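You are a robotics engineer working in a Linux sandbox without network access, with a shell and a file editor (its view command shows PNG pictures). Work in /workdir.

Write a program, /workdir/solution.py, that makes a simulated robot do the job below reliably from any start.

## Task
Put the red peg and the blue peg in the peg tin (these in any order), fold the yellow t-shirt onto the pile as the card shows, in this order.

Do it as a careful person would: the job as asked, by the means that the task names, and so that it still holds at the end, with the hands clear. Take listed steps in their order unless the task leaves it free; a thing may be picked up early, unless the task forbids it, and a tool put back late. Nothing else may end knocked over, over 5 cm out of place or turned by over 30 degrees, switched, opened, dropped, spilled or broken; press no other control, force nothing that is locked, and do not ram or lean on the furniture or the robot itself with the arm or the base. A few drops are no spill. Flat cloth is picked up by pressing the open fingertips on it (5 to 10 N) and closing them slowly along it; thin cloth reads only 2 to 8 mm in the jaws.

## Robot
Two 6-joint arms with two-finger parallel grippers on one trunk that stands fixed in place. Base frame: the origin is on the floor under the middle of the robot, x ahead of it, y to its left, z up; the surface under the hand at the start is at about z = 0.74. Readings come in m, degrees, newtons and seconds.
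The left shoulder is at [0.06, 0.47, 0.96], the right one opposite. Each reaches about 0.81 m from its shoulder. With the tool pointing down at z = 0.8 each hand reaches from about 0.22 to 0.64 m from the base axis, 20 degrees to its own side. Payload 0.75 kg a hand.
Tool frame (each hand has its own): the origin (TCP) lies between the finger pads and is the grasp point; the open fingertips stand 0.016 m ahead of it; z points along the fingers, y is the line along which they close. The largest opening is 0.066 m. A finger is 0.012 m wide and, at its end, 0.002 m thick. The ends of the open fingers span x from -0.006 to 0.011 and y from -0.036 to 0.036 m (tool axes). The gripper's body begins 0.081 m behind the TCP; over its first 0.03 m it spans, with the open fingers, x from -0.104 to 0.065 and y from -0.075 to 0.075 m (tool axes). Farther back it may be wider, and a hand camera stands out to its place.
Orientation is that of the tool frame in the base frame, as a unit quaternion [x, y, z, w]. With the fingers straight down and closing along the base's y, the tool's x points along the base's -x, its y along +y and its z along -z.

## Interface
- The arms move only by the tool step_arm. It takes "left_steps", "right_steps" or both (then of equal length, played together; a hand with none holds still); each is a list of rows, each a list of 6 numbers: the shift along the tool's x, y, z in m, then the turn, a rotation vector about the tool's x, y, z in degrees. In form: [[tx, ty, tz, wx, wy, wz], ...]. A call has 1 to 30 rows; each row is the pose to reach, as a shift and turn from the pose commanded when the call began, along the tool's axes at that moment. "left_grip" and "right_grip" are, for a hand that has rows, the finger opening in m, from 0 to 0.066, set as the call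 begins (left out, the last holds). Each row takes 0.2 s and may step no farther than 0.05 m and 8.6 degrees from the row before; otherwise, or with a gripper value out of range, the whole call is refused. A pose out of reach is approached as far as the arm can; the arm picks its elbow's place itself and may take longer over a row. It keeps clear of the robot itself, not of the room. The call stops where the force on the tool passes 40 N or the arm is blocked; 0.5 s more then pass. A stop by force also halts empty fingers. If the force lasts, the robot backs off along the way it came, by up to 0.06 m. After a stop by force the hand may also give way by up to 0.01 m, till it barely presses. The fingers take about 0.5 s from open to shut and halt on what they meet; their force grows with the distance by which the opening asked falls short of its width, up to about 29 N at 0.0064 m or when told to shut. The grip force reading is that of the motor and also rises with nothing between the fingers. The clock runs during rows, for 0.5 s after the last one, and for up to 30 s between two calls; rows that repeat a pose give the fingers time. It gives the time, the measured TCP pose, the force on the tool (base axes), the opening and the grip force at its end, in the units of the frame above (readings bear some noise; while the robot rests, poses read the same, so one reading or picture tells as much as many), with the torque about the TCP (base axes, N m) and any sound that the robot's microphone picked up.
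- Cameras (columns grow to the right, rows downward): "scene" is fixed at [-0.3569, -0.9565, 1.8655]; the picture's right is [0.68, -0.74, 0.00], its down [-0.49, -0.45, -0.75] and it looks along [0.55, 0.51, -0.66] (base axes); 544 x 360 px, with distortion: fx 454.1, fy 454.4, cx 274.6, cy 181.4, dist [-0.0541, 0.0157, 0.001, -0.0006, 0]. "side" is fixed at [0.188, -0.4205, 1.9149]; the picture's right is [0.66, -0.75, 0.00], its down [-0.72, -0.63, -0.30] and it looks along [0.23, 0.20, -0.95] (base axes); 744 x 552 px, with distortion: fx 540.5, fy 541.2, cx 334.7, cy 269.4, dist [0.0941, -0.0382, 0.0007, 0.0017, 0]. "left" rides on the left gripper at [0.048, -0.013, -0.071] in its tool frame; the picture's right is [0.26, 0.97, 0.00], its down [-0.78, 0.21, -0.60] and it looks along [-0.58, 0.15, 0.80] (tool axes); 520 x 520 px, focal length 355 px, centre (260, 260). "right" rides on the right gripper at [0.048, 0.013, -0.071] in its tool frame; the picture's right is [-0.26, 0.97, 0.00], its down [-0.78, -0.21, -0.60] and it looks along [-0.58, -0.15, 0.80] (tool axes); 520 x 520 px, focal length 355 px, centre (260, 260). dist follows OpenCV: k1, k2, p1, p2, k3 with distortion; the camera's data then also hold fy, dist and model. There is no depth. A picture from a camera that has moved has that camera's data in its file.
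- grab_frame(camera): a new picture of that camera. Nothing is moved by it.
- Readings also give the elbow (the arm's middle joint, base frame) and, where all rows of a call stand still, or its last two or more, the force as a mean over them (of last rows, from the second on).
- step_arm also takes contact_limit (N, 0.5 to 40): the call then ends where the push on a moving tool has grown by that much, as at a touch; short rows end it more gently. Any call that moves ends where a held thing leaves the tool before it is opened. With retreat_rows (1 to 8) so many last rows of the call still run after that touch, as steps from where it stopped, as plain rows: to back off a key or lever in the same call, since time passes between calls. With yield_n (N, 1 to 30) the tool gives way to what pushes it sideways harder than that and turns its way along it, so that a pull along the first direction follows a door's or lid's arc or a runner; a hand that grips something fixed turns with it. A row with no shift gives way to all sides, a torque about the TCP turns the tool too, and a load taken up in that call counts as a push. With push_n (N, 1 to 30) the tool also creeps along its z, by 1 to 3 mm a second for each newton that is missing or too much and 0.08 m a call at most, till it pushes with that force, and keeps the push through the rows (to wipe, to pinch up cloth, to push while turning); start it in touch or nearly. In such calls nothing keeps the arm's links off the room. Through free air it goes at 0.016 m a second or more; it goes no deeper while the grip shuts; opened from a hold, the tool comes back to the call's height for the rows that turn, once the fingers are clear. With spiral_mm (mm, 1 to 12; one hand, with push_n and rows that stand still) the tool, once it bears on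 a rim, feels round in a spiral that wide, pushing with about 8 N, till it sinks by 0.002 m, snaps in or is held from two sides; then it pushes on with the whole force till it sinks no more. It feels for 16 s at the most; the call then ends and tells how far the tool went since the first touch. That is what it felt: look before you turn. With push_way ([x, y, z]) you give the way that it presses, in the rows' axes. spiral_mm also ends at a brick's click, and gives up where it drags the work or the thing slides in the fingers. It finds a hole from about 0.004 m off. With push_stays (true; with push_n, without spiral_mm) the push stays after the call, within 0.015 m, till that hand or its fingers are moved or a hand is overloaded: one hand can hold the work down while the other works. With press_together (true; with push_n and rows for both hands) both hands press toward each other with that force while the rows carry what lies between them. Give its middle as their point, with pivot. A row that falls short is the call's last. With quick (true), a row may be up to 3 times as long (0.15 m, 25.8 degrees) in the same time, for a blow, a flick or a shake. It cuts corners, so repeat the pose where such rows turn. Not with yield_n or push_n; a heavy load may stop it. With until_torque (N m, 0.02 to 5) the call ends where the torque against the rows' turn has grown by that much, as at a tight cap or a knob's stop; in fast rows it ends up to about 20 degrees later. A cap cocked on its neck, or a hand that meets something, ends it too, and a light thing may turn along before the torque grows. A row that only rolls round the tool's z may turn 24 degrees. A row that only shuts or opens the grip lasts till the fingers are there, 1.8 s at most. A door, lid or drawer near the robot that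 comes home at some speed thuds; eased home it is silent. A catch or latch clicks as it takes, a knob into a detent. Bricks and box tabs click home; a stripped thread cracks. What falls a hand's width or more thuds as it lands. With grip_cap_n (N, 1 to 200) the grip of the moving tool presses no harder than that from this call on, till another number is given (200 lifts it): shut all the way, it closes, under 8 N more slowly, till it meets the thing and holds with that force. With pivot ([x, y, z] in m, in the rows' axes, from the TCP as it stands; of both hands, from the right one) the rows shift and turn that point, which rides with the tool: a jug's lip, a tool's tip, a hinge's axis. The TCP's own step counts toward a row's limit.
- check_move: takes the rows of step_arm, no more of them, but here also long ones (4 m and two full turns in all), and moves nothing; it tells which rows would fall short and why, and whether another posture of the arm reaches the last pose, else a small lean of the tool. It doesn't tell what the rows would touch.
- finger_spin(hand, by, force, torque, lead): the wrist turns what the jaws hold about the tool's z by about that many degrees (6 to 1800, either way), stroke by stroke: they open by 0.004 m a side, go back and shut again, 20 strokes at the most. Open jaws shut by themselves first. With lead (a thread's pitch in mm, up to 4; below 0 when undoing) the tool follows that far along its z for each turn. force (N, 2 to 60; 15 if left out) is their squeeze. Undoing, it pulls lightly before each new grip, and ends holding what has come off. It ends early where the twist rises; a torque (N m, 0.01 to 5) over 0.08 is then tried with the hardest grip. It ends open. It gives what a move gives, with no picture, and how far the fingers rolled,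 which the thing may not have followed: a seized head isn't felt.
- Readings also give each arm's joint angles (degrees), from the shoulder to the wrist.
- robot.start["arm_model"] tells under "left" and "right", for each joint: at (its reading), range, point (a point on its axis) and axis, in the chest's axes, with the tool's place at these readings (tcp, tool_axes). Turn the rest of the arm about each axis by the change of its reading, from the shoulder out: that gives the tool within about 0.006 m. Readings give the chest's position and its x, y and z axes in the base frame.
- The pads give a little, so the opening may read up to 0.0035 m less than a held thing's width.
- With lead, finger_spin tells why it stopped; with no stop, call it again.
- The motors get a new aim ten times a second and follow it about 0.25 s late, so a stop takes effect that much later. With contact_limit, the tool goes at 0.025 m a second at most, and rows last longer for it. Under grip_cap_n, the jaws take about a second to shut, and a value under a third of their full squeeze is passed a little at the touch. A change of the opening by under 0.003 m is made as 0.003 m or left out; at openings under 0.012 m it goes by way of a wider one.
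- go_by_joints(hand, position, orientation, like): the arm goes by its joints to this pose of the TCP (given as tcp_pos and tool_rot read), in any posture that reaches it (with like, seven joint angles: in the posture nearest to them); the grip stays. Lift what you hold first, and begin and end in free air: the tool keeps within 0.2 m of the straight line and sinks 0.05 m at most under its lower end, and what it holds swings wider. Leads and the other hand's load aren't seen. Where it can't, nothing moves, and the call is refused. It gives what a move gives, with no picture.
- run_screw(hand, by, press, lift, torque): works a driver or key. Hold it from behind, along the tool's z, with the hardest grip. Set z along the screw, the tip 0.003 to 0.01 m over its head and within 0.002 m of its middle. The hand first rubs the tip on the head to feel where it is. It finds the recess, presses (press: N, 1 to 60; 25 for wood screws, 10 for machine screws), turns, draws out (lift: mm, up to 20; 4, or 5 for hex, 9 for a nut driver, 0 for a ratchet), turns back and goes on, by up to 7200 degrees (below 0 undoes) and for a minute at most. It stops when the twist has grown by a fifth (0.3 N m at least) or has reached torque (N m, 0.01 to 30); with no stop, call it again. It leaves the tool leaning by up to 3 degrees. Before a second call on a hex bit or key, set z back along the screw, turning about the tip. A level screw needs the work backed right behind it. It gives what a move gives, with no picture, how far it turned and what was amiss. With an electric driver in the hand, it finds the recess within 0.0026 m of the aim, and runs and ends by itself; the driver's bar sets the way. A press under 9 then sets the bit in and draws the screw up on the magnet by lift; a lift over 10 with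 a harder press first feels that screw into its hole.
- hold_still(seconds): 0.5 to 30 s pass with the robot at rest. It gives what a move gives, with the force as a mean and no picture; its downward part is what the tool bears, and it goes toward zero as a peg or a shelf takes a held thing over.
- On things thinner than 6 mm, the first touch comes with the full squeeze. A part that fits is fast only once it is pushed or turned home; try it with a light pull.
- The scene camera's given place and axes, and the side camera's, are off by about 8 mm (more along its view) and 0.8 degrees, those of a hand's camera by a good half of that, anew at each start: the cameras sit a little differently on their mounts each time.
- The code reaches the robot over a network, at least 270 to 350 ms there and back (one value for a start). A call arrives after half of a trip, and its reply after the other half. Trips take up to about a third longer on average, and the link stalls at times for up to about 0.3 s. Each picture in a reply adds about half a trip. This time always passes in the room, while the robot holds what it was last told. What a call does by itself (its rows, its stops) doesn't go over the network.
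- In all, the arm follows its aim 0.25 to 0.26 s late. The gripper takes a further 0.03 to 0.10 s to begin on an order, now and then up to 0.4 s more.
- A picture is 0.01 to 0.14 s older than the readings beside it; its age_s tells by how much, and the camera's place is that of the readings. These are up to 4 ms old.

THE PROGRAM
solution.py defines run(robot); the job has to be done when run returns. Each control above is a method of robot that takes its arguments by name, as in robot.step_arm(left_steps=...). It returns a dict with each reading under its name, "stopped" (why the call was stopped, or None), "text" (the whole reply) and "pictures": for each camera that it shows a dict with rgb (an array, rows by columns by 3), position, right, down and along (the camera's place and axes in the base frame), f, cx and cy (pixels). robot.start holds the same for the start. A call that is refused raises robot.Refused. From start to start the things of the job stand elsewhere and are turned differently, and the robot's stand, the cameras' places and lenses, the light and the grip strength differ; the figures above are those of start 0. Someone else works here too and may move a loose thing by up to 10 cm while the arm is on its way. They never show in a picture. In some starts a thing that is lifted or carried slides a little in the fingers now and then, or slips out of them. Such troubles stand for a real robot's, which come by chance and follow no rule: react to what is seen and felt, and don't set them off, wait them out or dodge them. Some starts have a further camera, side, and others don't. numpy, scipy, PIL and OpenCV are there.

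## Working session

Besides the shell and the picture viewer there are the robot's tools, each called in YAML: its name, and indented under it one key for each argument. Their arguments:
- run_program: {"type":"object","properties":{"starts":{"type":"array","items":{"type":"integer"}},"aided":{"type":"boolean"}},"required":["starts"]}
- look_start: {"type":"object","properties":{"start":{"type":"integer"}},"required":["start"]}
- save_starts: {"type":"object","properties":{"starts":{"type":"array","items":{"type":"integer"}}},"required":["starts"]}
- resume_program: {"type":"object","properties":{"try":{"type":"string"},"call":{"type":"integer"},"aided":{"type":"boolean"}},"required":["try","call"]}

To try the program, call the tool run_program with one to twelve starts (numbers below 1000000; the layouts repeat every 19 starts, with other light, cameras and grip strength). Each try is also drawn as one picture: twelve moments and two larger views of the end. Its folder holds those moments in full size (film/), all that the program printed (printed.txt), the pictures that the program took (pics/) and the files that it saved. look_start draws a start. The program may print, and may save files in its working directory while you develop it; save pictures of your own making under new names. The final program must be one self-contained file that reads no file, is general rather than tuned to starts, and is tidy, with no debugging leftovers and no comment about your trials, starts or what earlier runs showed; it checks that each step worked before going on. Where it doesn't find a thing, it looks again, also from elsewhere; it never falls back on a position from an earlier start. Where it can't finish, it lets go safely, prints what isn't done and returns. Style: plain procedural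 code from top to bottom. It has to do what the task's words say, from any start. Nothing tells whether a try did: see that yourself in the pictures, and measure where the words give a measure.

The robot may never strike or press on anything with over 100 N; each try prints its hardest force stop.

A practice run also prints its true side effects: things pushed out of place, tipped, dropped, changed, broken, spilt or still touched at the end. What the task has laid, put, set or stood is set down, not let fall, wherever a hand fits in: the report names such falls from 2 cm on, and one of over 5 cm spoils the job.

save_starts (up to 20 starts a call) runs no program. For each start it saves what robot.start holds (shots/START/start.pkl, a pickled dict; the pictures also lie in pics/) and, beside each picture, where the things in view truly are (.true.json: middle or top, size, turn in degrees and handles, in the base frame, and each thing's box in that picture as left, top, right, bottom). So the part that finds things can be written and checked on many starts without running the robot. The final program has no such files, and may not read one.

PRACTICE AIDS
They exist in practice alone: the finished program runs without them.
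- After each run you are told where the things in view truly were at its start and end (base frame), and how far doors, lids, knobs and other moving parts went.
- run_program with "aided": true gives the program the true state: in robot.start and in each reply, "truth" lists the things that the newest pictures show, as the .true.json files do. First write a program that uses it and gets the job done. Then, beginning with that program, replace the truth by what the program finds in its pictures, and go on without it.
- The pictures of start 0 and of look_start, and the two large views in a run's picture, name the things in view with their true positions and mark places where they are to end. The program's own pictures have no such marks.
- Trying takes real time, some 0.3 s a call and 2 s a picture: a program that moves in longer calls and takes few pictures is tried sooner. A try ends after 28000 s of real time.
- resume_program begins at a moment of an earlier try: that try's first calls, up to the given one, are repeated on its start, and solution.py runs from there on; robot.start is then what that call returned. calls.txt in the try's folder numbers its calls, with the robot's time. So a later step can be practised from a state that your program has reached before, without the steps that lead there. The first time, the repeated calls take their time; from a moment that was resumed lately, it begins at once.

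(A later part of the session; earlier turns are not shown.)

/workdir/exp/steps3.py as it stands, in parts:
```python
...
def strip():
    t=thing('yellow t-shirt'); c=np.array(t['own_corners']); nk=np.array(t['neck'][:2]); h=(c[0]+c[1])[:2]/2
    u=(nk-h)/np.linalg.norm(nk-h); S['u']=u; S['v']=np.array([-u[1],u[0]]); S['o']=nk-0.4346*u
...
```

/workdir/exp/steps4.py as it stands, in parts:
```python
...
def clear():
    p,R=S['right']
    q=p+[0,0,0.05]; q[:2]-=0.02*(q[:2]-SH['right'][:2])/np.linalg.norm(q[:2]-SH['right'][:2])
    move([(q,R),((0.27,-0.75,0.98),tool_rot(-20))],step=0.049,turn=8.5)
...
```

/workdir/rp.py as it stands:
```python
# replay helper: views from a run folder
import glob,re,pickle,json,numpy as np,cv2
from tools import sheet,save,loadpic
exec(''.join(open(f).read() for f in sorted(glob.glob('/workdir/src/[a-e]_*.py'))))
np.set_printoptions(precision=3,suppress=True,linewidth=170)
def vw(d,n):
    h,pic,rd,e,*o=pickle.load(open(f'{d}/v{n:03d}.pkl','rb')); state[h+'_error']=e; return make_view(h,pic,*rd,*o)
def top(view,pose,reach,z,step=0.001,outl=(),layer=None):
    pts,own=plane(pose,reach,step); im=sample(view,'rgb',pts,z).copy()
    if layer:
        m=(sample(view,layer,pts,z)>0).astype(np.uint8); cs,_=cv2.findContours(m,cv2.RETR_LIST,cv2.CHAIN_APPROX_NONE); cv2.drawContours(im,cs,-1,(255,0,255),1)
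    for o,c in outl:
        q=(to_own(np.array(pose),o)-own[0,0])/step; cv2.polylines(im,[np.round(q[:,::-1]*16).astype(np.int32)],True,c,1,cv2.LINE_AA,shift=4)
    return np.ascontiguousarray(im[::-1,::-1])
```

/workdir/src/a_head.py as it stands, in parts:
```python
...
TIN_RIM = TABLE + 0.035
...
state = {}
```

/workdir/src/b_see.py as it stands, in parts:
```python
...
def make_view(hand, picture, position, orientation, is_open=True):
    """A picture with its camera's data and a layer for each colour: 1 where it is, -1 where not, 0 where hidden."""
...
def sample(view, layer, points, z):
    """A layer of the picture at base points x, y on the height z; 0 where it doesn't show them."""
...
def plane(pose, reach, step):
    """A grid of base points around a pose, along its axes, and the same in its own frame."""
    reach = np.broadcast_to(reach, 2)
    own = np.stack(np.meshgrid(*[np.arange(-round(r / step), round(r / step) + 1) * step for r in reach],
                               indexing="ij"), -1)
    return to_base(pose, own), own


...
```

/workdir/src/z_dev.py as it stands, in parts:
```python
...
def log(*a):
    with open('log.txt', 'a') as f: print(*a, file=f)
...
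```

View /workdir/v/a.png

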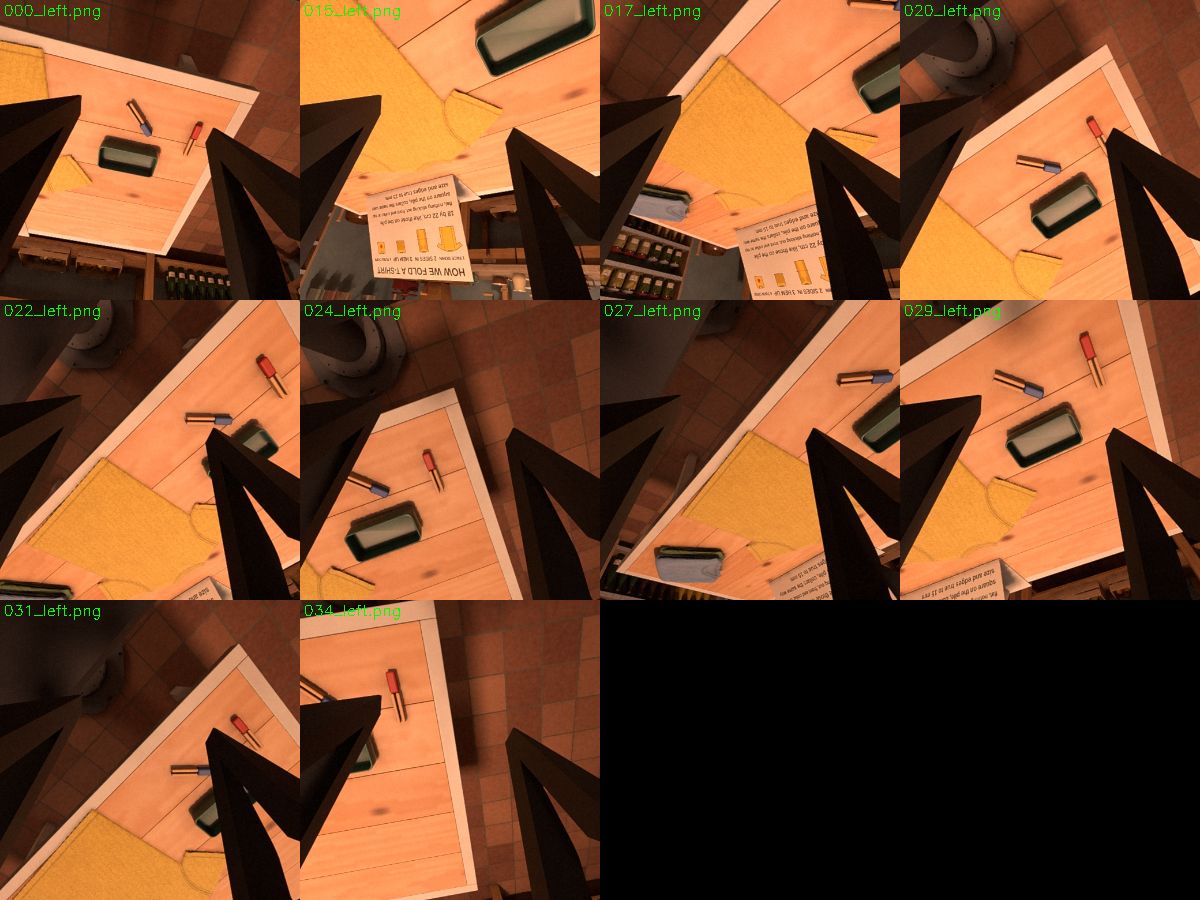

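```bash
cd /workdir; ls; cat > t50.py <<'E'
import pickle,glob,re,sys,numpy as np,cv2
src=''.join(open(f).read() for f in sorted(glob.glob('src/[a-e]_*.py')))
exec(src)
rows=[]
for d in sorted(glob.glob('runs/0[2-4]*_start*')):
    try: L=open(d+'/log.txt').read()
    except: continue
    m=re.search(r'#(\d+) find_tin\(view,\(0.4400,0.1200\),0.3300\) -> (.*)',L)
    if not m: continue
    try: hand,pic,rd,err,op=pickle.load(open(d+f'/v{int(m.group(1)):03d}.pkl','rb'))
    except Exception as e: continue
    im=cv2.GaussianBlur(pic['rgb'].astype(np.float32),(0,0),1.0)+4
    r,g,b=cv2.split(im); warm,gold=np.log(r/g),np.log(g/b)
    state.clear(); state['left_error']=err
    v=make_view(hand,pic,*rd,op)
    wood=(g>100)&(v['yellow']<0)
    out=[d[5:],np.median(r[wood]),np.median(g[wood]),np.median(b[wood]),np.median(warm[wood]),np.median(gold[wood])]
    if 'None' in m.group(2): tin=np.array([0.545,0.07,90]) if '1310' in d else None
    else: tin=np.array([float(x) for x in m.group(2).strip('[] ').split()])
    if tin is None: continue
    v['w'],v['g'],v['gr']=warm,gold,g
    pts,own=plane(tin,(0.068,0.033),0.001)
    W,G,GR,F=[sample(v,k,pts,TIN_RIM) for k in('w','g','gr','free')]
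    ok=F>0.99
    if ok.sum()<100: continue
    out+=[np.percentile(W[ok],5),np.percentile(W[ok],25),np.median(W[ok]),np.median(G[ok]),np.median(GR[ok]),np.percentile(GR[ok],10)]
    rows.append(out)
rows.sort(key=lambda x:x[7])
for o in rows[:6]+rows[len(rows)//2-2:len(rows)//2+2]+rows[-14:]: print(o[0],' '.join(f'{x:7.2f}' for x in o[1:]))
print(len(rows))
E
python3 t50.py
```

```text
apex.py
build.sh
cstat.py
exp
fin.py
fin2.py
ks.py
os_.py
pg.py
pics
pt.py
rp.py
rs.py
runs
sh.py
shots
show.py
show2.py
sm.sh
solution.py
src
src_bak26
start0
sv.py
t1.py
t10.py
t11.py
t12.py
t13.py
t14.py
t15.py
t16.py
t17.py
t18.py
t19.py
t2.py
t20.py
t21.py
t22.py
t23.py
t24.py
t25.py
t26.py
t27.py
t28.py
t29.py
t3.py
t30.py
t31.py
t32.py
t33.py
t34.py
t35.py
t36.py
t4.py
t5.py
t6.py
t7.py
t8.py
t9.py
tools.py
v
var
041_start1272  203.58  158.46  124.52    0.26    0.23   -0.62   -0.47   -0.02    0.19  113.62   21.37
041_start1291  234.78  177.86  129.28    0.28    0.32   -0.54   -0.40   -0.03    0.22  113.94   29.01
031_start1234  215.86  161.31  113.37    0.29    0.35   -0.53   -0.36   -0.00    0.29  124.37   25.67
031_start1233  240.68  190.10  151.72    0.24    0.24   -0.56   -0.36   -0.09    0.05  141.37   32.52
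041_start1290  224.49  172.08  125.72    0.27    0.31   -0.53   -0.34   -0.04    0.17  117.81   25.91
026_start995  201.14  152.71  109.91    0.29    0.33   -0.55   -0.32   -0.03    0.16  110.03   25.58
027_start1203  247.97  191.26  147.35    0.25    0.27   -0.47   -0.18   -0.03    0.14  139.77   31.09
031_start1217  220.80  168.72  120.75    0.26    0.33   -0.42   -0.18   -0.13    0.18  103.92   37.52
026_start1011  258.53  212.26  155.29    0.15    0.31   -0.31   -0.17   -0.11    0.18  131.08   38.98
041_start1236  242.31  179.26  125.32    0.30    0.35   -0.43   -0.17   -0.10    0.19  110.50   43.50
031_start1226  233.96  185.26  135.26    0.21    0.31   -0.29   -0.12   -0.07    0.19  123.30   44.73
027_start1198  210.50  153.92  108.29    0.32    0.36   -0.38   -0.11   -0.05    0.23   84.42   33.22
027_start1200  247.91  193.27  147.94    0.25    0.27   -0.37   -0.11    0.02    0.18  143.15   35.10
027_start1209  258.27  203.65  148.57    0.22    0.32   -0.32   -0.11   -0.04    0.19   97.97   29.78
026_start931  226.66  171.83  122.05    0.27    0.35   -0.25   -0.11   -0.01    0.19  124.72   27.47
027_start1206  244.18  191.76  143.44    0.23    0.29   -0.21   -0.10   -0.00    0.18  123.98   31.44
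031_start1253  218.95  166.66  120.91    0.27    0.32   -0.24   -0.10    0.02    0.30  131.70   24.02
045_start1293  258.45  199.45  138.97    0.22    0.36   -0.27   -0.10   -0.04    0.25  121.93   41.48
026_start1085  244.76  192.72  142.31    0.22    0.30   -0.20   -0.08    0.02    0.20  135.74   37.74
026_start987  257.49  207.99  158.29    0.21    0.27   -0.16   -0.05   -0.00    0.24  164.05   33.32
045_start1297  234.63  204.31  161.65    0.12    0.24   -0.15   -0.05   -0.03    0.12  141.10   31.01
031_start1229  238.51  183.51  137.18    0.25    0.30   -0.14   -0.05    0.02    0.13  142.14   26.47
045_start1309  256.20  200.64  149.44    0.23    0.30   -0.16   -0.01    0.02    0.23  157.94   38.80
045_start1310  258.13  164.46  102.08    0.44    0.48   -0.14    0.13    0.24    0.44  120.29   25.24
60
```

```bash
cd /workdir && ls shots | wc -l && cat > t51.py <<'E'
import glob,re,numpy as np,cv2
seen={}
for f in sorted(glob.glob('runs/*_start*/pics/000_left.png'))+sorted(glob.glob('shots/*/pics/000_left.png')):
    k=int(re.search(r'(?:start|shots/)(\d+)',f).group(1)); seen.setdefault(k,f)
def cast(f):
    im=cv2.GaussianBlur(cv2.imread(f).astype(np.float32),(0,0),1.0)+4
    b,g,r=cv2.split(im); warm,gold=np.log(r/g),np.log(g/b)
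    m=(g>0.75*np.percentile(g,90))&(gold-0.7*warm<0.33)&(warm>0)
    m2=m&(r<254)
    return [np.median(warm[m]),np.median(gold[m]),m.mean(),m2.sum()/m.sum(),np.median(warm[m2]) if m2.sum()>200 else np.nan,np.median(g[m])]
R=np.array([[k,*cast(f),*cast(f.replace('left','right'))] for k,f in seen.items()])
np.set_printoptions(precision=2,suppress=True,linewidth=200)
print(len(R)); print(np.nanpercentile(R[:,1:],[0,1,5,25,50,75,95,99,100],axis=0))
for c in (1,2,7,8):
    o=R[np.argsort(R[:,c])]; print(c); print(o[:3]); print(o[-4:])
E
python3 t51.py
```

```text
19
233
[[  0.     0.08   0.25   0.05   0.03 141.28   0.03   0.16   0.18   0.12   0.05 134.68]
 [  0.06   0.19   0.3    0.05   0.06 148.04   0.09   0.19   0.2    0.16   0.08 136.45]
 [  0.1    0.22   0.33   0.08   0.11 160.13   0.15   0.21   0.23   0.47   0.14 139.66]
 [  0.17   0.26   0.38   0.32   0.19 178.51   0.21   0.25   0.27   0.88   0.21 155.92]
 [  0.23   0.3    0.42   0.82   0.24 193.11   0.26   0.29   0.29   1.     0.26 167.61]
 [  0.27   0.32   0.45   1.     0.28 210.6    0.29   0.33   0.31   1.     0.29 181.2 ]
 [  0.32   0.35   0.49   1.     0.33 231.73   0.33   0.37   0.34   1.     0.33 204.54]
 [  0.34   0.38   0.51   1.     0.34 241.86   0.35   0.39   0.36   1.     0.35 232.55]
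 [  0.44   0.45   0.54   1.     0.42 258.5    0.4    0.39   0.37   1.     0.4  248.46]]
1
[[  5.     0.     0.08   0.25   0.14   0.05 258.5    0.2    0.21   0.26   1.     0.2  156.33]
 [458.     0.01   0.26   0.32   0.13   0.03 254.46   0.2    0.26   0.31   0.96   0.21 182.2 ]
 [ 21.     0.06   0.33   0.43   0.05   0.07 242.07   0.2    0.27   0.32   0.77   0.24 192.82]]
[[ 919.      0.34    0.35    0.49    1.      0.34  151.97    0.31    0.36    0.29    1.      0.31  158.65]
 [ 800.      0.34    0.35    0.43    1.      0.34  164.13    0.34    0.36    0.3     1.      0.34  154.01]
 [ 973.      0.35    0.36    0.44    1.      0.35  141.28    0.32    0.36    0.27    1.      0.32  159.29]
 [1310.      0.44    0.45    0.3     0.18    0.42  165.01    0.31    0.32    0.34    0.95    0.31  174.85]]
2
[[   5.      0.      0.08    0.25    0.14    0.05  258.5     0.2     0.21    0.26    1.      0.2   156.33]
 [ 553.      0.18    0.18    0.41    0.25    0.28  215.19    0.22    0.23    0.31    1.      0.22  157.51]
 [1013.      0.07    0.19    0.38    0.14    0.06  238.17    0.14    0.2     0.26    0.7     0.16  212.26]]
[[ 954.      0.33    0.38    0.44    1.      0.33  171.54    0.31    0.38    0.32    1.      0.31  164.42]
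 [ 938.      0.32    0.38    0.44    1.      0.32  170.36    0.34    0.35    0.33    1.      0.34  147.08]
 [1010.      0.34    0.39    0.49    0.34    0.36  183.12    0.31    0.39    0.31    1.      0.31  165.44]
 [1310.      0.44    0.45    0.3     0.18    0.42  165.01    0.31    0.32    0.34    0.95    0.31  174.85]]
7
[[1200.      0.2     0.26    0.45    0.35    0.26  209.29    0.03    0.21    0.23    0.12    0.06  248.46]
 [ 982.      0.21    0.26    0.42    1.      0.21  183.47    0.06    0.24    0.27    0.16    0.05  239.09]
 [ 989.      0.07    0.21    0.32    0.58    0.07  235.21    0.08    0.2     0.31    0.16    0.07  235.34]]
[[1064.      0.3     0.32    0.35    0.89    0.3   184.06    0.34    0.36    0.28    1.      0.34  139.54]
 [1009.      0.3     0.32    0.48    0.38    0.33  189.31    0.36    0.37    0.29    1.      0.36  153.46]
 [1218.      0.2     0.31    0.41    0.17    0.22  210.6     0.39    0.39    0.29    0.96    0.39  159.65]
 [ 272.      0.23    0.31    0.43    0.16    0.26  204.27    0.4     0.38    0.31    0.94    0.4   155.92]]
8
[[ 962.      0.27    0.28    0.45    0.59    0.29  192.48    0.13    0.16    0.31    0.98    0.13  180.3 ]
 [1016.      0.13    0.21    0.33    1.      0.13  207.61    0.16    0.17    0.21    0.93    0.16  158.64]
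 [ 477.      0.21    0.22    0.38    0.44    0.25  206.76    0.18    0.19    0.26    1.      0.18  168.4 ]]
[[ 954.      0.33    0.38    0.44    1.      0.33  171.54    0.31    0.38    0.32    1.      0.31  164.42]
 [1010.      0.34    0.39    0.49    0.34    0.36  183.12    0.31    0.39    0.31    1.      0.31  165.44]
 [1218.      0.2     0.31    0.41    0.17    0.22  210.6     0.39    0.39    0.29    0.96    0.39  159.65]
 [1238.      0.17    0.28    0.37    0.3     0.18  216.74    0.28    0.39    0.3     0.89    0.29  180.07]]
```

```bash
cd /workdir && cat t34.py; python3 t34.py 041; python3 t34.py 045; cat t36.py; python3 - <<'E'
import pickle,glob
f=sorted(glob.glob('/workdir/runs/045_start1301/t*.pkl'))
print(f[-8:])
for t in pickle.load(open(f[-5],'rb')): print(t)
E
grep -n -A22 "find_pile" runs/045_start1301/log.txt | tail -n 26 | cut -c1-160
```

```text
import sys
from rp import *
rows=[]
for d in sorted(d for r in sys.argv[1].split(',') for d in glob.glob(f'runs/{r}_start*')):
    L=open(d+'/log.txt').read(); k=int(d.split('start')[1])
    m=re.search(r'FINAL \[(.*?)\] (\S+) \[(.*?)\] (\S+)',L)
    if not m: continue
    A=lambda s:np.array(s.split(),float)
    P=A(re.findall(r'find_pile\(view\) -> \[(.*?)\]',L)[-1])
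    pk,sz=map(A,re.findall(r'measure_cloth\(view,0.7520.*-> \(\[(.*?)\],\[(.*?)\]',L)[-1])
    t=re.search(r'TURN (\d+) (\d+)',L)
    ls=L.split('\n'); i=[j for j,l in enumerate(ls) if 'pinch_edge' in l][-1]
    g=A(re.search(r'-> \[(.*?)\]',ls[i]).group(1)); hp=A(re.search(r'p=\[(.*?)\]',ls[i-1]).group(1)); gp=float(re.search(r'gap=([\d.]+)',ls[i-1]).group(1))
    j=next(j for j in range(i+1,len(ls)) if ' mv ' in ls[j]); he=A(re.search(r'p=\[(.*?)\]',ls[j]).group(1))
    r=lambda x:(np.array(x)*1000).round().astype(int)
    rows.append((k%19,d[5:8],k,f"ga{L.count(' gather')} t{t.group(1)} s{t.group(2):2s} pileyaw {P[2]:4.0f} pk {r(to_own(P,pk))} {pk[2]-P[2]:5.1f} sz {r(sz)} pinch u {r(to_own(pk,hp))[0]:3d} gap {gp*1000:4.1f} end u {r(to_own(P,he))[0]:3d} => [{m.group(1)}] yaw {m.group(2)} [{m.group(3)}] {m.group(4)}"))
for r in sorted(rows): print(*r)
1 041 1236 ga1 t0 s18 pileyaw   -5 pk [ -7 274]   0.4 sz [233 173] pinch u   8 gap 11.4 end u  19 => [-5. -8.] yaw 4.5 [216. 188.] 0.795
1 041 1255 ga1 t0 s18 pileyaw   -5 pk [ -4 272]   1.9 sz [234 166] pinch u   9 gap  8.9 end u  17 => [ 3. -3.] yaw -2.5 [220. 178.] 0.951
3 041 1238 ga0 t0 s6  pileyaw   28 pk [ 19 261]   0.2 sz [234 159] pinch u   5 gap  8.7 end u  13 => [-3. -0.] yaw 0.0 [215. 185.] 0.907
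5 041 1240 ga2 t0 s18 pileyaw   20 pk [ 34 258]   0.4 sz [211 169] pinch u   8 gap  9.7 end u  14 => [5. 4.] yaw 1.0 [204. 182.] 0.845
6 041 1241 ga0 t3 s0  pileyaw    5 pk [ -3 275]   1.5 sz [231 158] pinch u   3 gap  9.5 end u  10 => [ -5. -13.] yaw 7.0 [217. 172.] 0.932
8 041 1243 ga1 t0 s18 pileyaw  -25 pk [ -2 268]   0.4 sz [236 161] pinch u   7 gap  9.2 end u  10 => [ 0. -7.] yaw 2.0 [224. 180.] 0.94
11 041 1246 ga1 t0 s18 pileyaw   -8 pk [ -1 263]  -0.4 sz [238 162] pinch u  10 gap  7.2 end u   3 => [-0.  3.] yaw -3.0 [224. 176.] 0.839
15 041 1250 ga1 t0 s18 pileyaw   22 pk [ -2 274]   1.5 sz [236 167] pinch u  13 gap  8.8 end u  21 => [17. -5.] yaw -1.5 [231. 179.] 0.867
17 041 1271 ga0 t0 s18 pileyaw   15 pk [ 22 255]  -5.9 sz [230 174] pinch u  10 gap  9.3 end u   4 => [5. 2.] yaw -1.5 [219. 194.] 0.808
17 041 1290 ga0 t0 s18 pileyaw   15 pk [ 20 258]  -4.0 sz [225 164] pinch u  11 gap  7.9 end u   3 => [ 9. -3.] yaw -3.5 [211. 190.] 0.857
18 041 1272 ga0 t0 s0  pileyaw   30 pk [ 82 217]  -3.9 sz [236 168] pinch u   4 gap  7.8 end u   0 => [4. 8.] yaw -5.5 [226. 184.] 0.905
18 041 1291 ga0 t0 s0  pileyaw   29 pk [ 84 219]  -3.2 sz [227 178] pinch u   3 gap  7.1 end u   0 => [ 5. -3.] yaw -3.0 [221. 184.] 0.812
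0 045 1292 ga2 t0 s18 pileyaw  -14 pk [  2 271]   0.9 sz [218 161] pinch u   9 gap  8.4 end u  11 => [3. 4.] yaw -2.0 [209. 189.] 0.816
1 045 1293 ga1 t0 s18 pileyaw   -5 pk [ -2 273]   4.5 sz [239 161] pinch u  10 gap  6.5 end u  20 => [-0. 11.] yaw -2.0 [219. 178.] 0.935
2 045 1294 ga1 t0 s18 pileyaw   -2 pk [  3 267]  -1.5 sz [235 158] pinch u  10 gap  9.4 end u   6 => [6. 2.] yaw -8.5 [221. 184.] 0.835
3 045 1295 ga0 t3 s6  pileyaw   28 pk [ 19 262]   2.6 sz [230 160] pinch u   3 gap  9.2 end u   9 => [3. 4.] yaw -2.0 [216. 181.] 0.903
4 045 1296 ga1 t0 s18 pileyaw   -8 pk [ -1 269]  -0.4 sz [235 157] pinch u -52 gap  9.4 end u -68 => [ 4. 15.] yaw -9.0 [220. 179.] 0.936
5 045 1297 ga2 t0 s18 pileyaw   20 pk [ 35 256]   1.0 sz [229 162] pinch u   8 gap  8.1 end u  13 => [3. 9.] yaw 1.5 [215. 187.] 0.817
6 045 1298 ga0 t0 s0  pileyaw    5 pk [  0 272]   1.0 sz [241 160] pinch u   5 gap  6.8 end u   8 => [-2.  5.] yaw 2.5 [228. 181.] 0.927
7 045 1299 ga1 t0 s18 pileyaw   15 pk [ -4 272]   0.5 sz [238 159] pinch u  10 gap  9.5 end u  13 => [-1.  3.] yaw -2.5 [215. 174.] 0.936
8 045 1300 ga1 t0 s18 pileyaw  -25 pk [ -1 267]  -0.5 sz [231 161] pinch u   9 gap  8.1 end u  12 => [3. 8.] yaw -1.5 [217. 193.] 0.809
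9 045 1301 ga0 t6 s0  pileyaw    3 pk [ -1 270]  -1.0 sz [235 164] pinch u -39 gap  8.7 end u -67 => [10.  5.] yaw -10.0 [223. 187.] 0.827
17 045 1309 ga0 t0 s18 pileyaw   15 pk [ 19 254]  -3.5 sz [225 159] pinch u  11 gap  9.1 end u   6 => [ 2. -5.] yaw -4.0 [215. 195.] 0.81
import sys
from rp import *
rows=[]
A=lambda s:np.array(s.split(),float)
for d in sorted(d for r in sys.argv[1].split(',') for d in glob.glob(f'runs/{r}_start*')):
    L=open(d+'/log.txt').read(); k=int(d.split('start')[1])
    m=re.search(r'FINAL \[(.*?)\] (\S+) \[(.*?)\] (\S+)',L)
    if not m: continue
    L=L[:m.end()]
    P=A(re.findall(r'find_pile\(view\) -> \[(.*?)\]',L)[-1])
    pk,sz=map(A,re.findall(r'measure_cloth\(view,0.7520.*-> \(\[(.*?)\],\[(.*?)\]',L)[-1])
    E=A(re.findall(r'ERR right \[(.*?)\]',L)[-1]) if 'ERR right' in L else None
    if E is None: continue
    F=A(m.group(1)); S=A(m.group(3)); o=to_own(P,pk)*1000
    ls=L.split('\n'); i=[j for j,l in enumerate(ls) if 'pinch_edge' in l][-1]; hp=A(re.search(r'p=\[(.*?)\]',ls[i-1]).group(1))
    j=next(j for j in range(i+1,len(ls)) if ' mv ' in ls[j]); he=A(re.search(r'p=\[(.*?)\]',ls[j]).group(1))
    if int(d[5:8])==41: F=F-np.array([2,-1.4])*E[1]
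    if int(d[5:8])<41: F[1]+=3
    if int(d[5:8])<27: F[0]+=4
    rows.append((k%19,int(d[5:8]),k,*E,P[2],o[0],min(270-o[1],18),pk[2]-P[2],sz[0]*1000,to_own(pk,hp)[0]*1000,to_own(P,he)[0]*1000,F[0],F[1],float(m.group(2))))
names='lay run k pitch side roll pyaw pku nearer pkyaw len pinchu endu Fu Fv Fyaw'.split()
R=np.array(rows); print(len(R))
for t in (-3,-2,-1):
    print(names[t],'mean',R[:,t].mean().round(1),'sd',R[:,t].std().round(1),{n:float(round(np.corrcoef(R[:,i],R[:,t])[0,1],2)) for i,n in enumerate(names) if 2<i<13})
    sel=[]
    for _ in range(4):
        best=None
        for i in range(3,13):
            if i in sel: continue
            X=np.c_[R[:,sel+[i]],np.ones(len(R))]; c=np.linalg.lstsq(X,R[:,t],rcond=None)[0]; H=np.diag(X@np.linalg.pinv(X)); e=np.sqrt(np.mean(((R[:,t]-X@c)/(1-H))**2))
            if best is None or e<best[0]: best=(e,i,c)
        sel.append(best[1]); print('   ',[names[i] for i in sel],best[2].round(2),'loo',best[0].round(2))
print(*names[3:])
for l in sorted(set(R[:,0]),key=lambda l:R[R[:,0]==l,4].mean()):
    r=R[R[:,0]==l]; print(int(l),len(r),r[:,3:].mean(0).round(1),'sd err',r[:,3:6].std(0).round(1))
['/workdir/runs/045_start1301/t154.pkl', '/workdir/runs/045_start1301/t164.pkl', '/workdir/runs/045_start1301/t166.pkl', '/workdir/runs/045_start1301/t168.pkl', '/workdir/runs/045_start1301/t180.pkl', '/workdir/runs/045_start1301/t214.pkl', '/workdir/runs/045_start1301/t216.pkl', '/workdir/runs/045_start1301/t228.pkl']
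{'name': 'red peg', 'centre': [0.467, 0.026, 0.752], 'size': [0.09, 0.016, 0.016], 'yaw': 90.0, 'tilt': 0, 'foot_top_z': [0.744, 0.76]}
{'name': 'wash tin', 'top': [0.491, 0.022, 0.744], 'size': [0.134, 0.064], 'yaw': -91.0}
{'name': 'blue peg', 'centre': [0.507, 0.024, 0.752], 'size': [0.09, 0.016, 0.016], 'yaw': -92.0, 'tilt': 0, 'foot_top_z': [0.744, 0.76]}
{'name': 'yellow t-shirt', 'centre': [0.489, -0.484, 0.752], 'corners': [[0.385, -0.41, 0.748], [0.391, -0.57, 0.747], [0.61, -0.562, 0.752], [0.614, -0.401, 0.744]], 'top_z': 0.782, 'own_corners': [[0.552, -0.473, 0.759], [0.565, -0.479, 0.758], [0.551, -0.529, 0.76], [0.542, -0.419, 0.749]], 'lies_open': 0.27, 'neck': [0.618, -0.473, 0.742]}
{'name': 'folded green t-shirt', 'centre': [0.535, -0.746, 0.75], 'size': [0.189, 0.229, 0.021], 'yaw': -90.0, 'tilt': 0, 'foot_top_z': [0.738, 0.762]}
{'name': 'folded blue t-shirt', 'centre': [0.524, -0.752, 0.771], 'size': [0.189, 0.229, 0.021], 'yaw': -87.0, 'tilt': 0, 'foot_top_z': [0.761, 0.782]}
{'name': 'folding card', 'centre': [0.896, -0.514, 0.873], 'size': [0.42, 0.193, 0.265], 'yaw': -86.0, 'tilt': 0, 'foot_top_z': [0.74, 1.005]}
{'name': 'peg tin', 'centre': [0.491, 0.022, 0.757], 'size': [0.14, 0.07, 0.035], 'yaw': -91.0, 'tilt': 0, 'foot_top_z': [0.74, 0.775]}
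109-      mv t=142.7 #92 p=[ 0.5671 -0.5046  0.7581] d=[4 3 6] F=[-7.9, -0.1, 8.1] gap=0.0034  
110-      mv t=146.7 #93 p=[ 0.6155 -0.3101  0.7677] d=[-1 -1 -5] F=[5.0, 0.6, -1.2] gap=0.0031  
--
192:265.1 #166 find_pile(view) -> [ 0.523 -0.756  3.355]
193-TRUTH table c [-21 269] z 0.752 top 0.782 corners [[-121, 349], [-123, 189], [96, 185], [108, 346]] neck [108 274]
194-      mv t=269.6 #167 p=[ 0.5007 -0.4115  0.8231] d=[-1  3  2] F=[1.9, 0.7, 3.2] gap=0.0661  
195-269.6 #168 edge_offset(view,[ 0.503 -0.405  0.741],92.3090,0.7480) -> 0.0060
196-      mv t=271.1 #169 p=[ 0.5008 -0.4132  0.7991] d=[0 4 2] F=[0.9, 0.9, 3.3] gap=0.0661  
197-      mv t=272.3 #170 p=[ 0.501  -0.4134  0.7808] d=[0 3 2] F=[-1.2, 1.7, 2.7] gap=0.0661  
198-      mv t=273.8 #171 p=[ 0.5014 -0.4152  0.7684] d=[0 4 4] F=[-2.0, 1.8, 10.3] gap=0.0658  
199-273.8 #171 press([ 0.501 -0.417  0.767],#,5.5000) -> [ 0.    -0.002 -0.003]
200-      mv t=274.8 #172 p=[ 0.5012 -0.4149  0.7658] d=[0 7 4] F=[-3.9, 2.1, 10.1] gap=0.0496  
201-      mv t=276.5 #173 p=[ 0.5019 -0.4158  0.7634] d=[0 9 5] F=[-2.3, 2.8, 14.1] gap=0.035  
202-      mv t=278.1 #174 p=[ 0.5035 -0.4219  0.7616] d=[2 6 5] F=[-2.7, 1.6, 9.5] gap=0.0204  
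203-      mv t=279.5 #175 p=[ 0.5059 -0.4266  0.7629] d=[4 4 9] F=[-4.7, 0.9, 18.3] gap=0.0078  
204-279.5 #175 pinch_edge([ 0.502 -0.399  0.741],[ 0.04  -0.999  0.   ],#,0.7000,(0.0500,0.0350,0.0220)) -> [ 0.504 -0.431  0.741]
205-      mv t=284.8 #176 p=[ 0.527  -0.7972  0.8128] d=[-2  5 -3] F=[-10.8, 7.1, 5.7] gap=0.0067  
206-      mv t=286.8 #177 p=[ 0.5316 -0.8422  0.8175] d=[ 0  6 -8] F=[-13.5, 11.5, 0.6] gap=0.0347  
207-      mv t=288.1 #178 p=[ 0.5323 -0.8438  0.866 ] d=[  1   5 -10] F=[-12.0, 10.0, -0.9] gap=0.0347  
208-288.1 #178 turn_onto_pile([ 0.506 -0.487  2.309],0.1643,[ 0.523 -0.756  3.355]) -> True
209-TURN 6 0
210-      mv t=290.1 #179 p=[ 0.4631 -0.7377  1.0296] d=[  4  -1 -18] F=[8.0, -3.6, -0.7] gap=0.0658  
211-FINAL [10.  5.] -10.0 [223. 187.] 0.827
212-290.1 #180 measure_cloth(view,0.7940,[ 0.523 -0.756  3.355]) -> ([ 0.532 -0.751 -6.645],[0.223 0.187],#)
213-TRUTH laid c [0 5] z 0.794 top 0.819 corners [[-119, -55], [102, -95], [123, 75], [-85, 101]] neck [118 -23]
214-      mv t=294.4 #181 p=[ 0.481  -0.6456  0.8694] d=[-1  2 -8] F=[6.6, -3.2, -0.3] gap=0.0658  
```

```bash
cd /workdir && cat var/resume.py var/fix.py; for k in 1294 1296 1301; do echo $k; grep -E "measure_cloth\(view,0.7940|TURN|askew" runs/045_start$k/log.txt | cut -c1-150; tail -n 4 runs/045_start$k/calls.txt| cut -c1-150; done; grep -A25 "askew" runs/045_start1301/log.txt | cut -c1-150 | head -24
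```

```text
import glob
A = lambda s: np.array(s.replace(',', ' ').split(), float)
def restore(robot, src, call):
    state.clear(); state.update(robot=_Count(robot), reply=robot.start)
    L = open(f'/workdir/runs/{src}_start{K}/log.txt').read()
    L = ''.join(l for l in L.splitlines(True) if not re.search(r'#(\d+)', l) or int(re.search(r'#(\d+)', l).group(1)) <= call)
    for h in ('left', 'right'): state[h + '_error'] = A(re.findall(r'ERR ' + h + r' \[(.*?)\]', L)[-1])
    p, d = map(A, re.findall(r' p=\[(.*?)\] d=\[(.*?)\]', L)[-1])
    state['right'] = (p - d / 1000, reading('right')[1]); state['left'] = reading('left')
    for f in [f for f in sorted(glob.glob(f'/workdir/runs/{src}_start{K}/v*.pkl')) if int(f[-7:-4]) <= call][-12:]:
        h, pic, rd, e, o = pickle.load(open(f, 'rb'))
        if h == 'right' and o: make_view(h, pic, *rd)
    return L
def count():
    f = f'/workdir/var/count{K}'; n = int(open(f).read()) if os.path.exists(f) else 0
    open(f, 'w').write(str(n + 1)); return n
def snap(tag, cam='left'):
    im = state['robot'].grab_frame(camera=cam)['pictures'][cam]['rgb']; state['n'] = state.get('n', 0) + 1
    if cam == 'left': im = im[::-1, ::-1][130:, 30:490]
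    cv2.imwrite(f"o{state['n']:02d}_{tag}.png", np.ascontiguousarray(im[..., ::-1]))
def watch(target, heading=-70, distance=0.42, tilt=35):
    orientation = facing(heading, tilt)
    offset = np.array([0.048 - 0.44 * distance, -(0.013 - 0.115 * distance), 0.89 * distance - 0.071])
    travel("left", np.array(target) - orientation @ offset, orientation)
def truth(tag):
    r = state['robot'].r.grab_frame(camera='right')
    for t in r.get('truth', []):
        if 't-shirt' in t['name'] and 'green' not in t['name']: log('TRUTH', tag, {k: v for k, v in t.items() if k in ('name', 'centre', 'size', 'yaw', 'corners', 'top_z', 'foot_top_z')})
def plan_tug(packet, pile):
    best = (9, None)
    for v, length in product(np.arange(-0.06, 0.061, 0.01), np.arange(0.008, 0.041, 0.004)):
        swing = np.array([-v, -0.075]) / 0.076
        shift = np.linalg.solve(np.eye(2) + np.outer(swing, swing), (-length, 0))
        after = turned(np.array([*to_base(packet, shift), packet[2]]), (-0.018, 0), np.degrees(swing @ shift / 0.076))
        cost = askew(after, pile) + 0.03 * length
        if cost < best[0]: best = (cost, v, length)
    return best
def tug(packet, length, v, pull):
    inward = way(packet[2])
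    edge = on(packet, -length / 2, v, PILE_TOP - TABLE + 0.001)
    orientation = upright("right", [edge + 0.016 * inward], packet[2], -90, 7)
    pinch_edge(close_edge(edge, packet[2] + 180, orientation, PILE_TOP + 0.015), inward, orientation, 0.8, CLOSING)
    start = reading("right")[0]
    end = start - pull * inward
    move("right", [(point, orientation) for point in (start + UP * 0.02, end + UP * 0.02, end + UP * 0.008)], step=0.01)
    let_go(UP * 0.012 - 0.03 * inward, 0.035)
def stroke(points, orientation):
    travel("right", *tips_at(points[0], orientation))
    for point in points[1:]:
        trail = state["right"][0] - reading("right")[0]
        move("right", [tips_at(point + trail, orientation)], step=0.015)
def smooth(packet, u, height):
    points = [on(packet, u, v, 0.042 + height + z) for v, z in ((0.06, 0.04), (0.03, 0.012), (0.0, 0.002), (-0.03, 0), (-0.06, 0), (-0.1, 0), (-0.115, 0.04))]
    stroke(points, upright("right", points, packet[2], -90))
def run(robot):
    global askew
    L = restore(robot, '041', AT[K]); n = count()
    pile = A(re.findall(r'find_pile\(view\) -> \[(.*?)\]', L)[-1])
    askew = lambda packet, pile: np.abs(to_own(pile, to_base(packet, CORNERS)) - CORNERS).max()
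    found = measure_on_pile(pile); truth('before'); log('ASK', askew(found[0], pile))
    if K == 1290:
        for h in (0.032, 0.027):
            smooth(found[0], -0.035, h); found = measure_on_pile(pile); truth(f'comb{h}')
    else:
        plan = plan_tug(found[0], pile); log('PLAN', plan)
        tug(found[0], found[1][0], plan[1], plan[2] + 0.003)
        found = measure_on_pile(pile); truth('after'); log('ASK', askew(found[0], pile))
AT = {1241: 184, 1236: 201, 1290: 203}
1294
TURN 0 18
327.9 #189 measure_cloth(view,0.7940,[ 0.38  -0.642 -2.403]) -> ([  0.386  -0.64  -10.903],[0.221 0.184],#)
387.8 #223 measure_cloth(view,0.7940,[ 0.38  -0.642 -2.403]) -> ([  0.387  -0.641 -10.903],[0.223 0.184],#)
387.8 #223 askew([  0.387  -0.641 -10.903],[ 0.38  -0.642 -2.403]) -> 0.0212
387.8 #223 askew([  0.387  -0.641 -10.903],[ 0.38  -0.642 -2.403]) -> 0.0212
227 383.9 s step_arm
228 384.4 s grab_frame
229 387.8 s step_arm
230 388.2 s grab_frame
1296
TURN 0 18
311.3 #193 measure_cloth(view,0.7940,[ 0.451 -0.644 -7.798]) -> ([  0.456  -0.629 -16.798],[0.22  0.179],#)
368.9 #227 measure_cloth(view,0.7940,[ 0.451 -0.644 -7.798]) -> ([  0.457  -0.632 -15.798],[0.225 0.178],#)
368.9 #227 askew([  0.457  -0.632 -15.798],[ 0.451 -0.644 -7.798]) -> 0.0289
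393.5 #243 measure_cloth(view,0.7940,[ 0.451 -0.644 -7.798]) -> ([  0.449  -0.625 -12.798],[0.228 0.178],#)
393.5 #243 askew([  0.449  -0.625 -12.798],[ 0.451 -0.644 -7.798]) -> 0.0283
247 389.4 s step_arm
248 390.6 s step_arm
249 393.5 s step_arm
250 393.9 s grab_frame
1301
TURN 6 0
290.1 #180 measure_cloth(view,0.7940,[ 0.523 -0.756  3.355]) -> ([ 0.532 -0.751 -6.645],[0.223 0.187],#)
348.9 #214 measure_cloth(view,0.7940,[ 0.523 -0.756  3.355]) -> ([ 0.533 -0.751 -8.645],[0.223 0.19 ],#)
348.9 #214 askew([ 0.533 -0.751 -8.645],[ 0.523 -0.756  3.355]) -> 0.0315
370.7 #228 measure_cloth(view,0.7940,[ 0.523 -0.756  3.355]) -> ([ 0.515 -0.741 -2.645],[0.225 0.187],#)
370.7 #228 askew([ 0.515 -0.741 -2.645],[ 0.523 -0.756  3.355]) -> 0.0280
232 366.7 s step_arm
233 367.9 s step_arm
234 370.7 s step_arm
235 371.1 s grab_frame
348.9 #214 askew([ 0.533 -0.751 -8.645],[ 0.523 -0.756  3.355]) -> 0.0315
      mv t=352.3 #215 p=[ 0.4456 -0.6748  0.8588] d=[ 1  2 -5] F=[4.6, -2.3, 0.6] gap=0.0658  
352.3 #216 edge_offset(view,[ 0.432 -0.675  0.783],171.3548,0.7970) -> 0.0000
      mv t=353.9 #217 p=[ 0.4503 -0.6761  0.8307] d=[-4  2 -2] F=[-4.2, 3.2, 1.8] gap=0.0658  
      mv t=355.1 #218 p=[ 0.4549 -0.6778  0.8149] d=[0 1 0] F=[1.4, -0.7, 3.5] gap=0.0658  
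      mv t=356.5 #219 p=[ 0.4562 -0.6783  0.8029] d=[2 1 3] F=[-2.3, 0.5, 9.5] gap=0.0655  
356.5 #219 press([ 0.455 -0.679  0.803],#,5.5000) -> [-0.    -0.001 -0.003]
      mv t=358.1 #220 p=[ 0.46  -0.679  0.803] d=[1 1 4] F=[-7.2, 2.6, 10.2] gap=0.0496  
      mv t=359.6 #221 p=[ 0.4673 -0.6799  0.8034] d=[4 1 6] F=[-5.2, 3.0, 10.5] gap=0.0342  
      mv t=361.2 #222 p=[ 0.4713 -0.6809  0.8041] d=[4 0 7] F=[-5.5, 1.9, 12.2] gap=0.0207  
      mv t=362.6 #223 p=[ 0.4752 -0.6826  0.8041] d=[ 3 -1  8] F=[-7.6, 2.9, 16.7] gap=0.0087  
362.6 #223 pinch_edge([ 0.432 -0.675  0.783],[ 0.989 -0.15   0.   ],#,0.8000,(0.0500,0.0350,0.0220)) -> [ 0.471 -0.681  0.783]
      mv t=365.0 #224 p=[ 0.4511 -0.6746  0.8088] d=[ 2  4 -3] F=[2.8, -2.1, 3.4] gap=0.0076  
      mv t=366.7 #225 p=[ 0.4196 -0.6698  0.8135] d=[  0   4 -11] F=[8.4, -4.3, -3.6] gap=0.0347  
      mv t=367.9 #226 p=[ 0.4166 -0.6684  0.8597] d=[ -3   6 -14] F=[1.1, 0.5, -5.2] gap=0.0347  
367.9 #226 draw_back([ 0.533 -0.751 -8.645],0.2231,[ 0.523 -0.756  3.355]) -> None
      mv t=370.7 #227 p=[ 0.4599 -0.7349  1.0413] d=[ 1  2 -7] F=[-11.4, 7.4, -5.1] gap=0.0658  
FINAL [-7. 16.] -6.0 [225. 187.] 0.828
370.7 #228 measure_cloth(view,0.7940,[ 0.523 -0.756  3.355]) -> ([ 0.515 -0.741 -2.645],[0.225 0.187],#)
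370.7 #228 askew([ 0.515 -0.741 -2.645],[ 0.523 -0.756  3.355]) -> 0.0280
```

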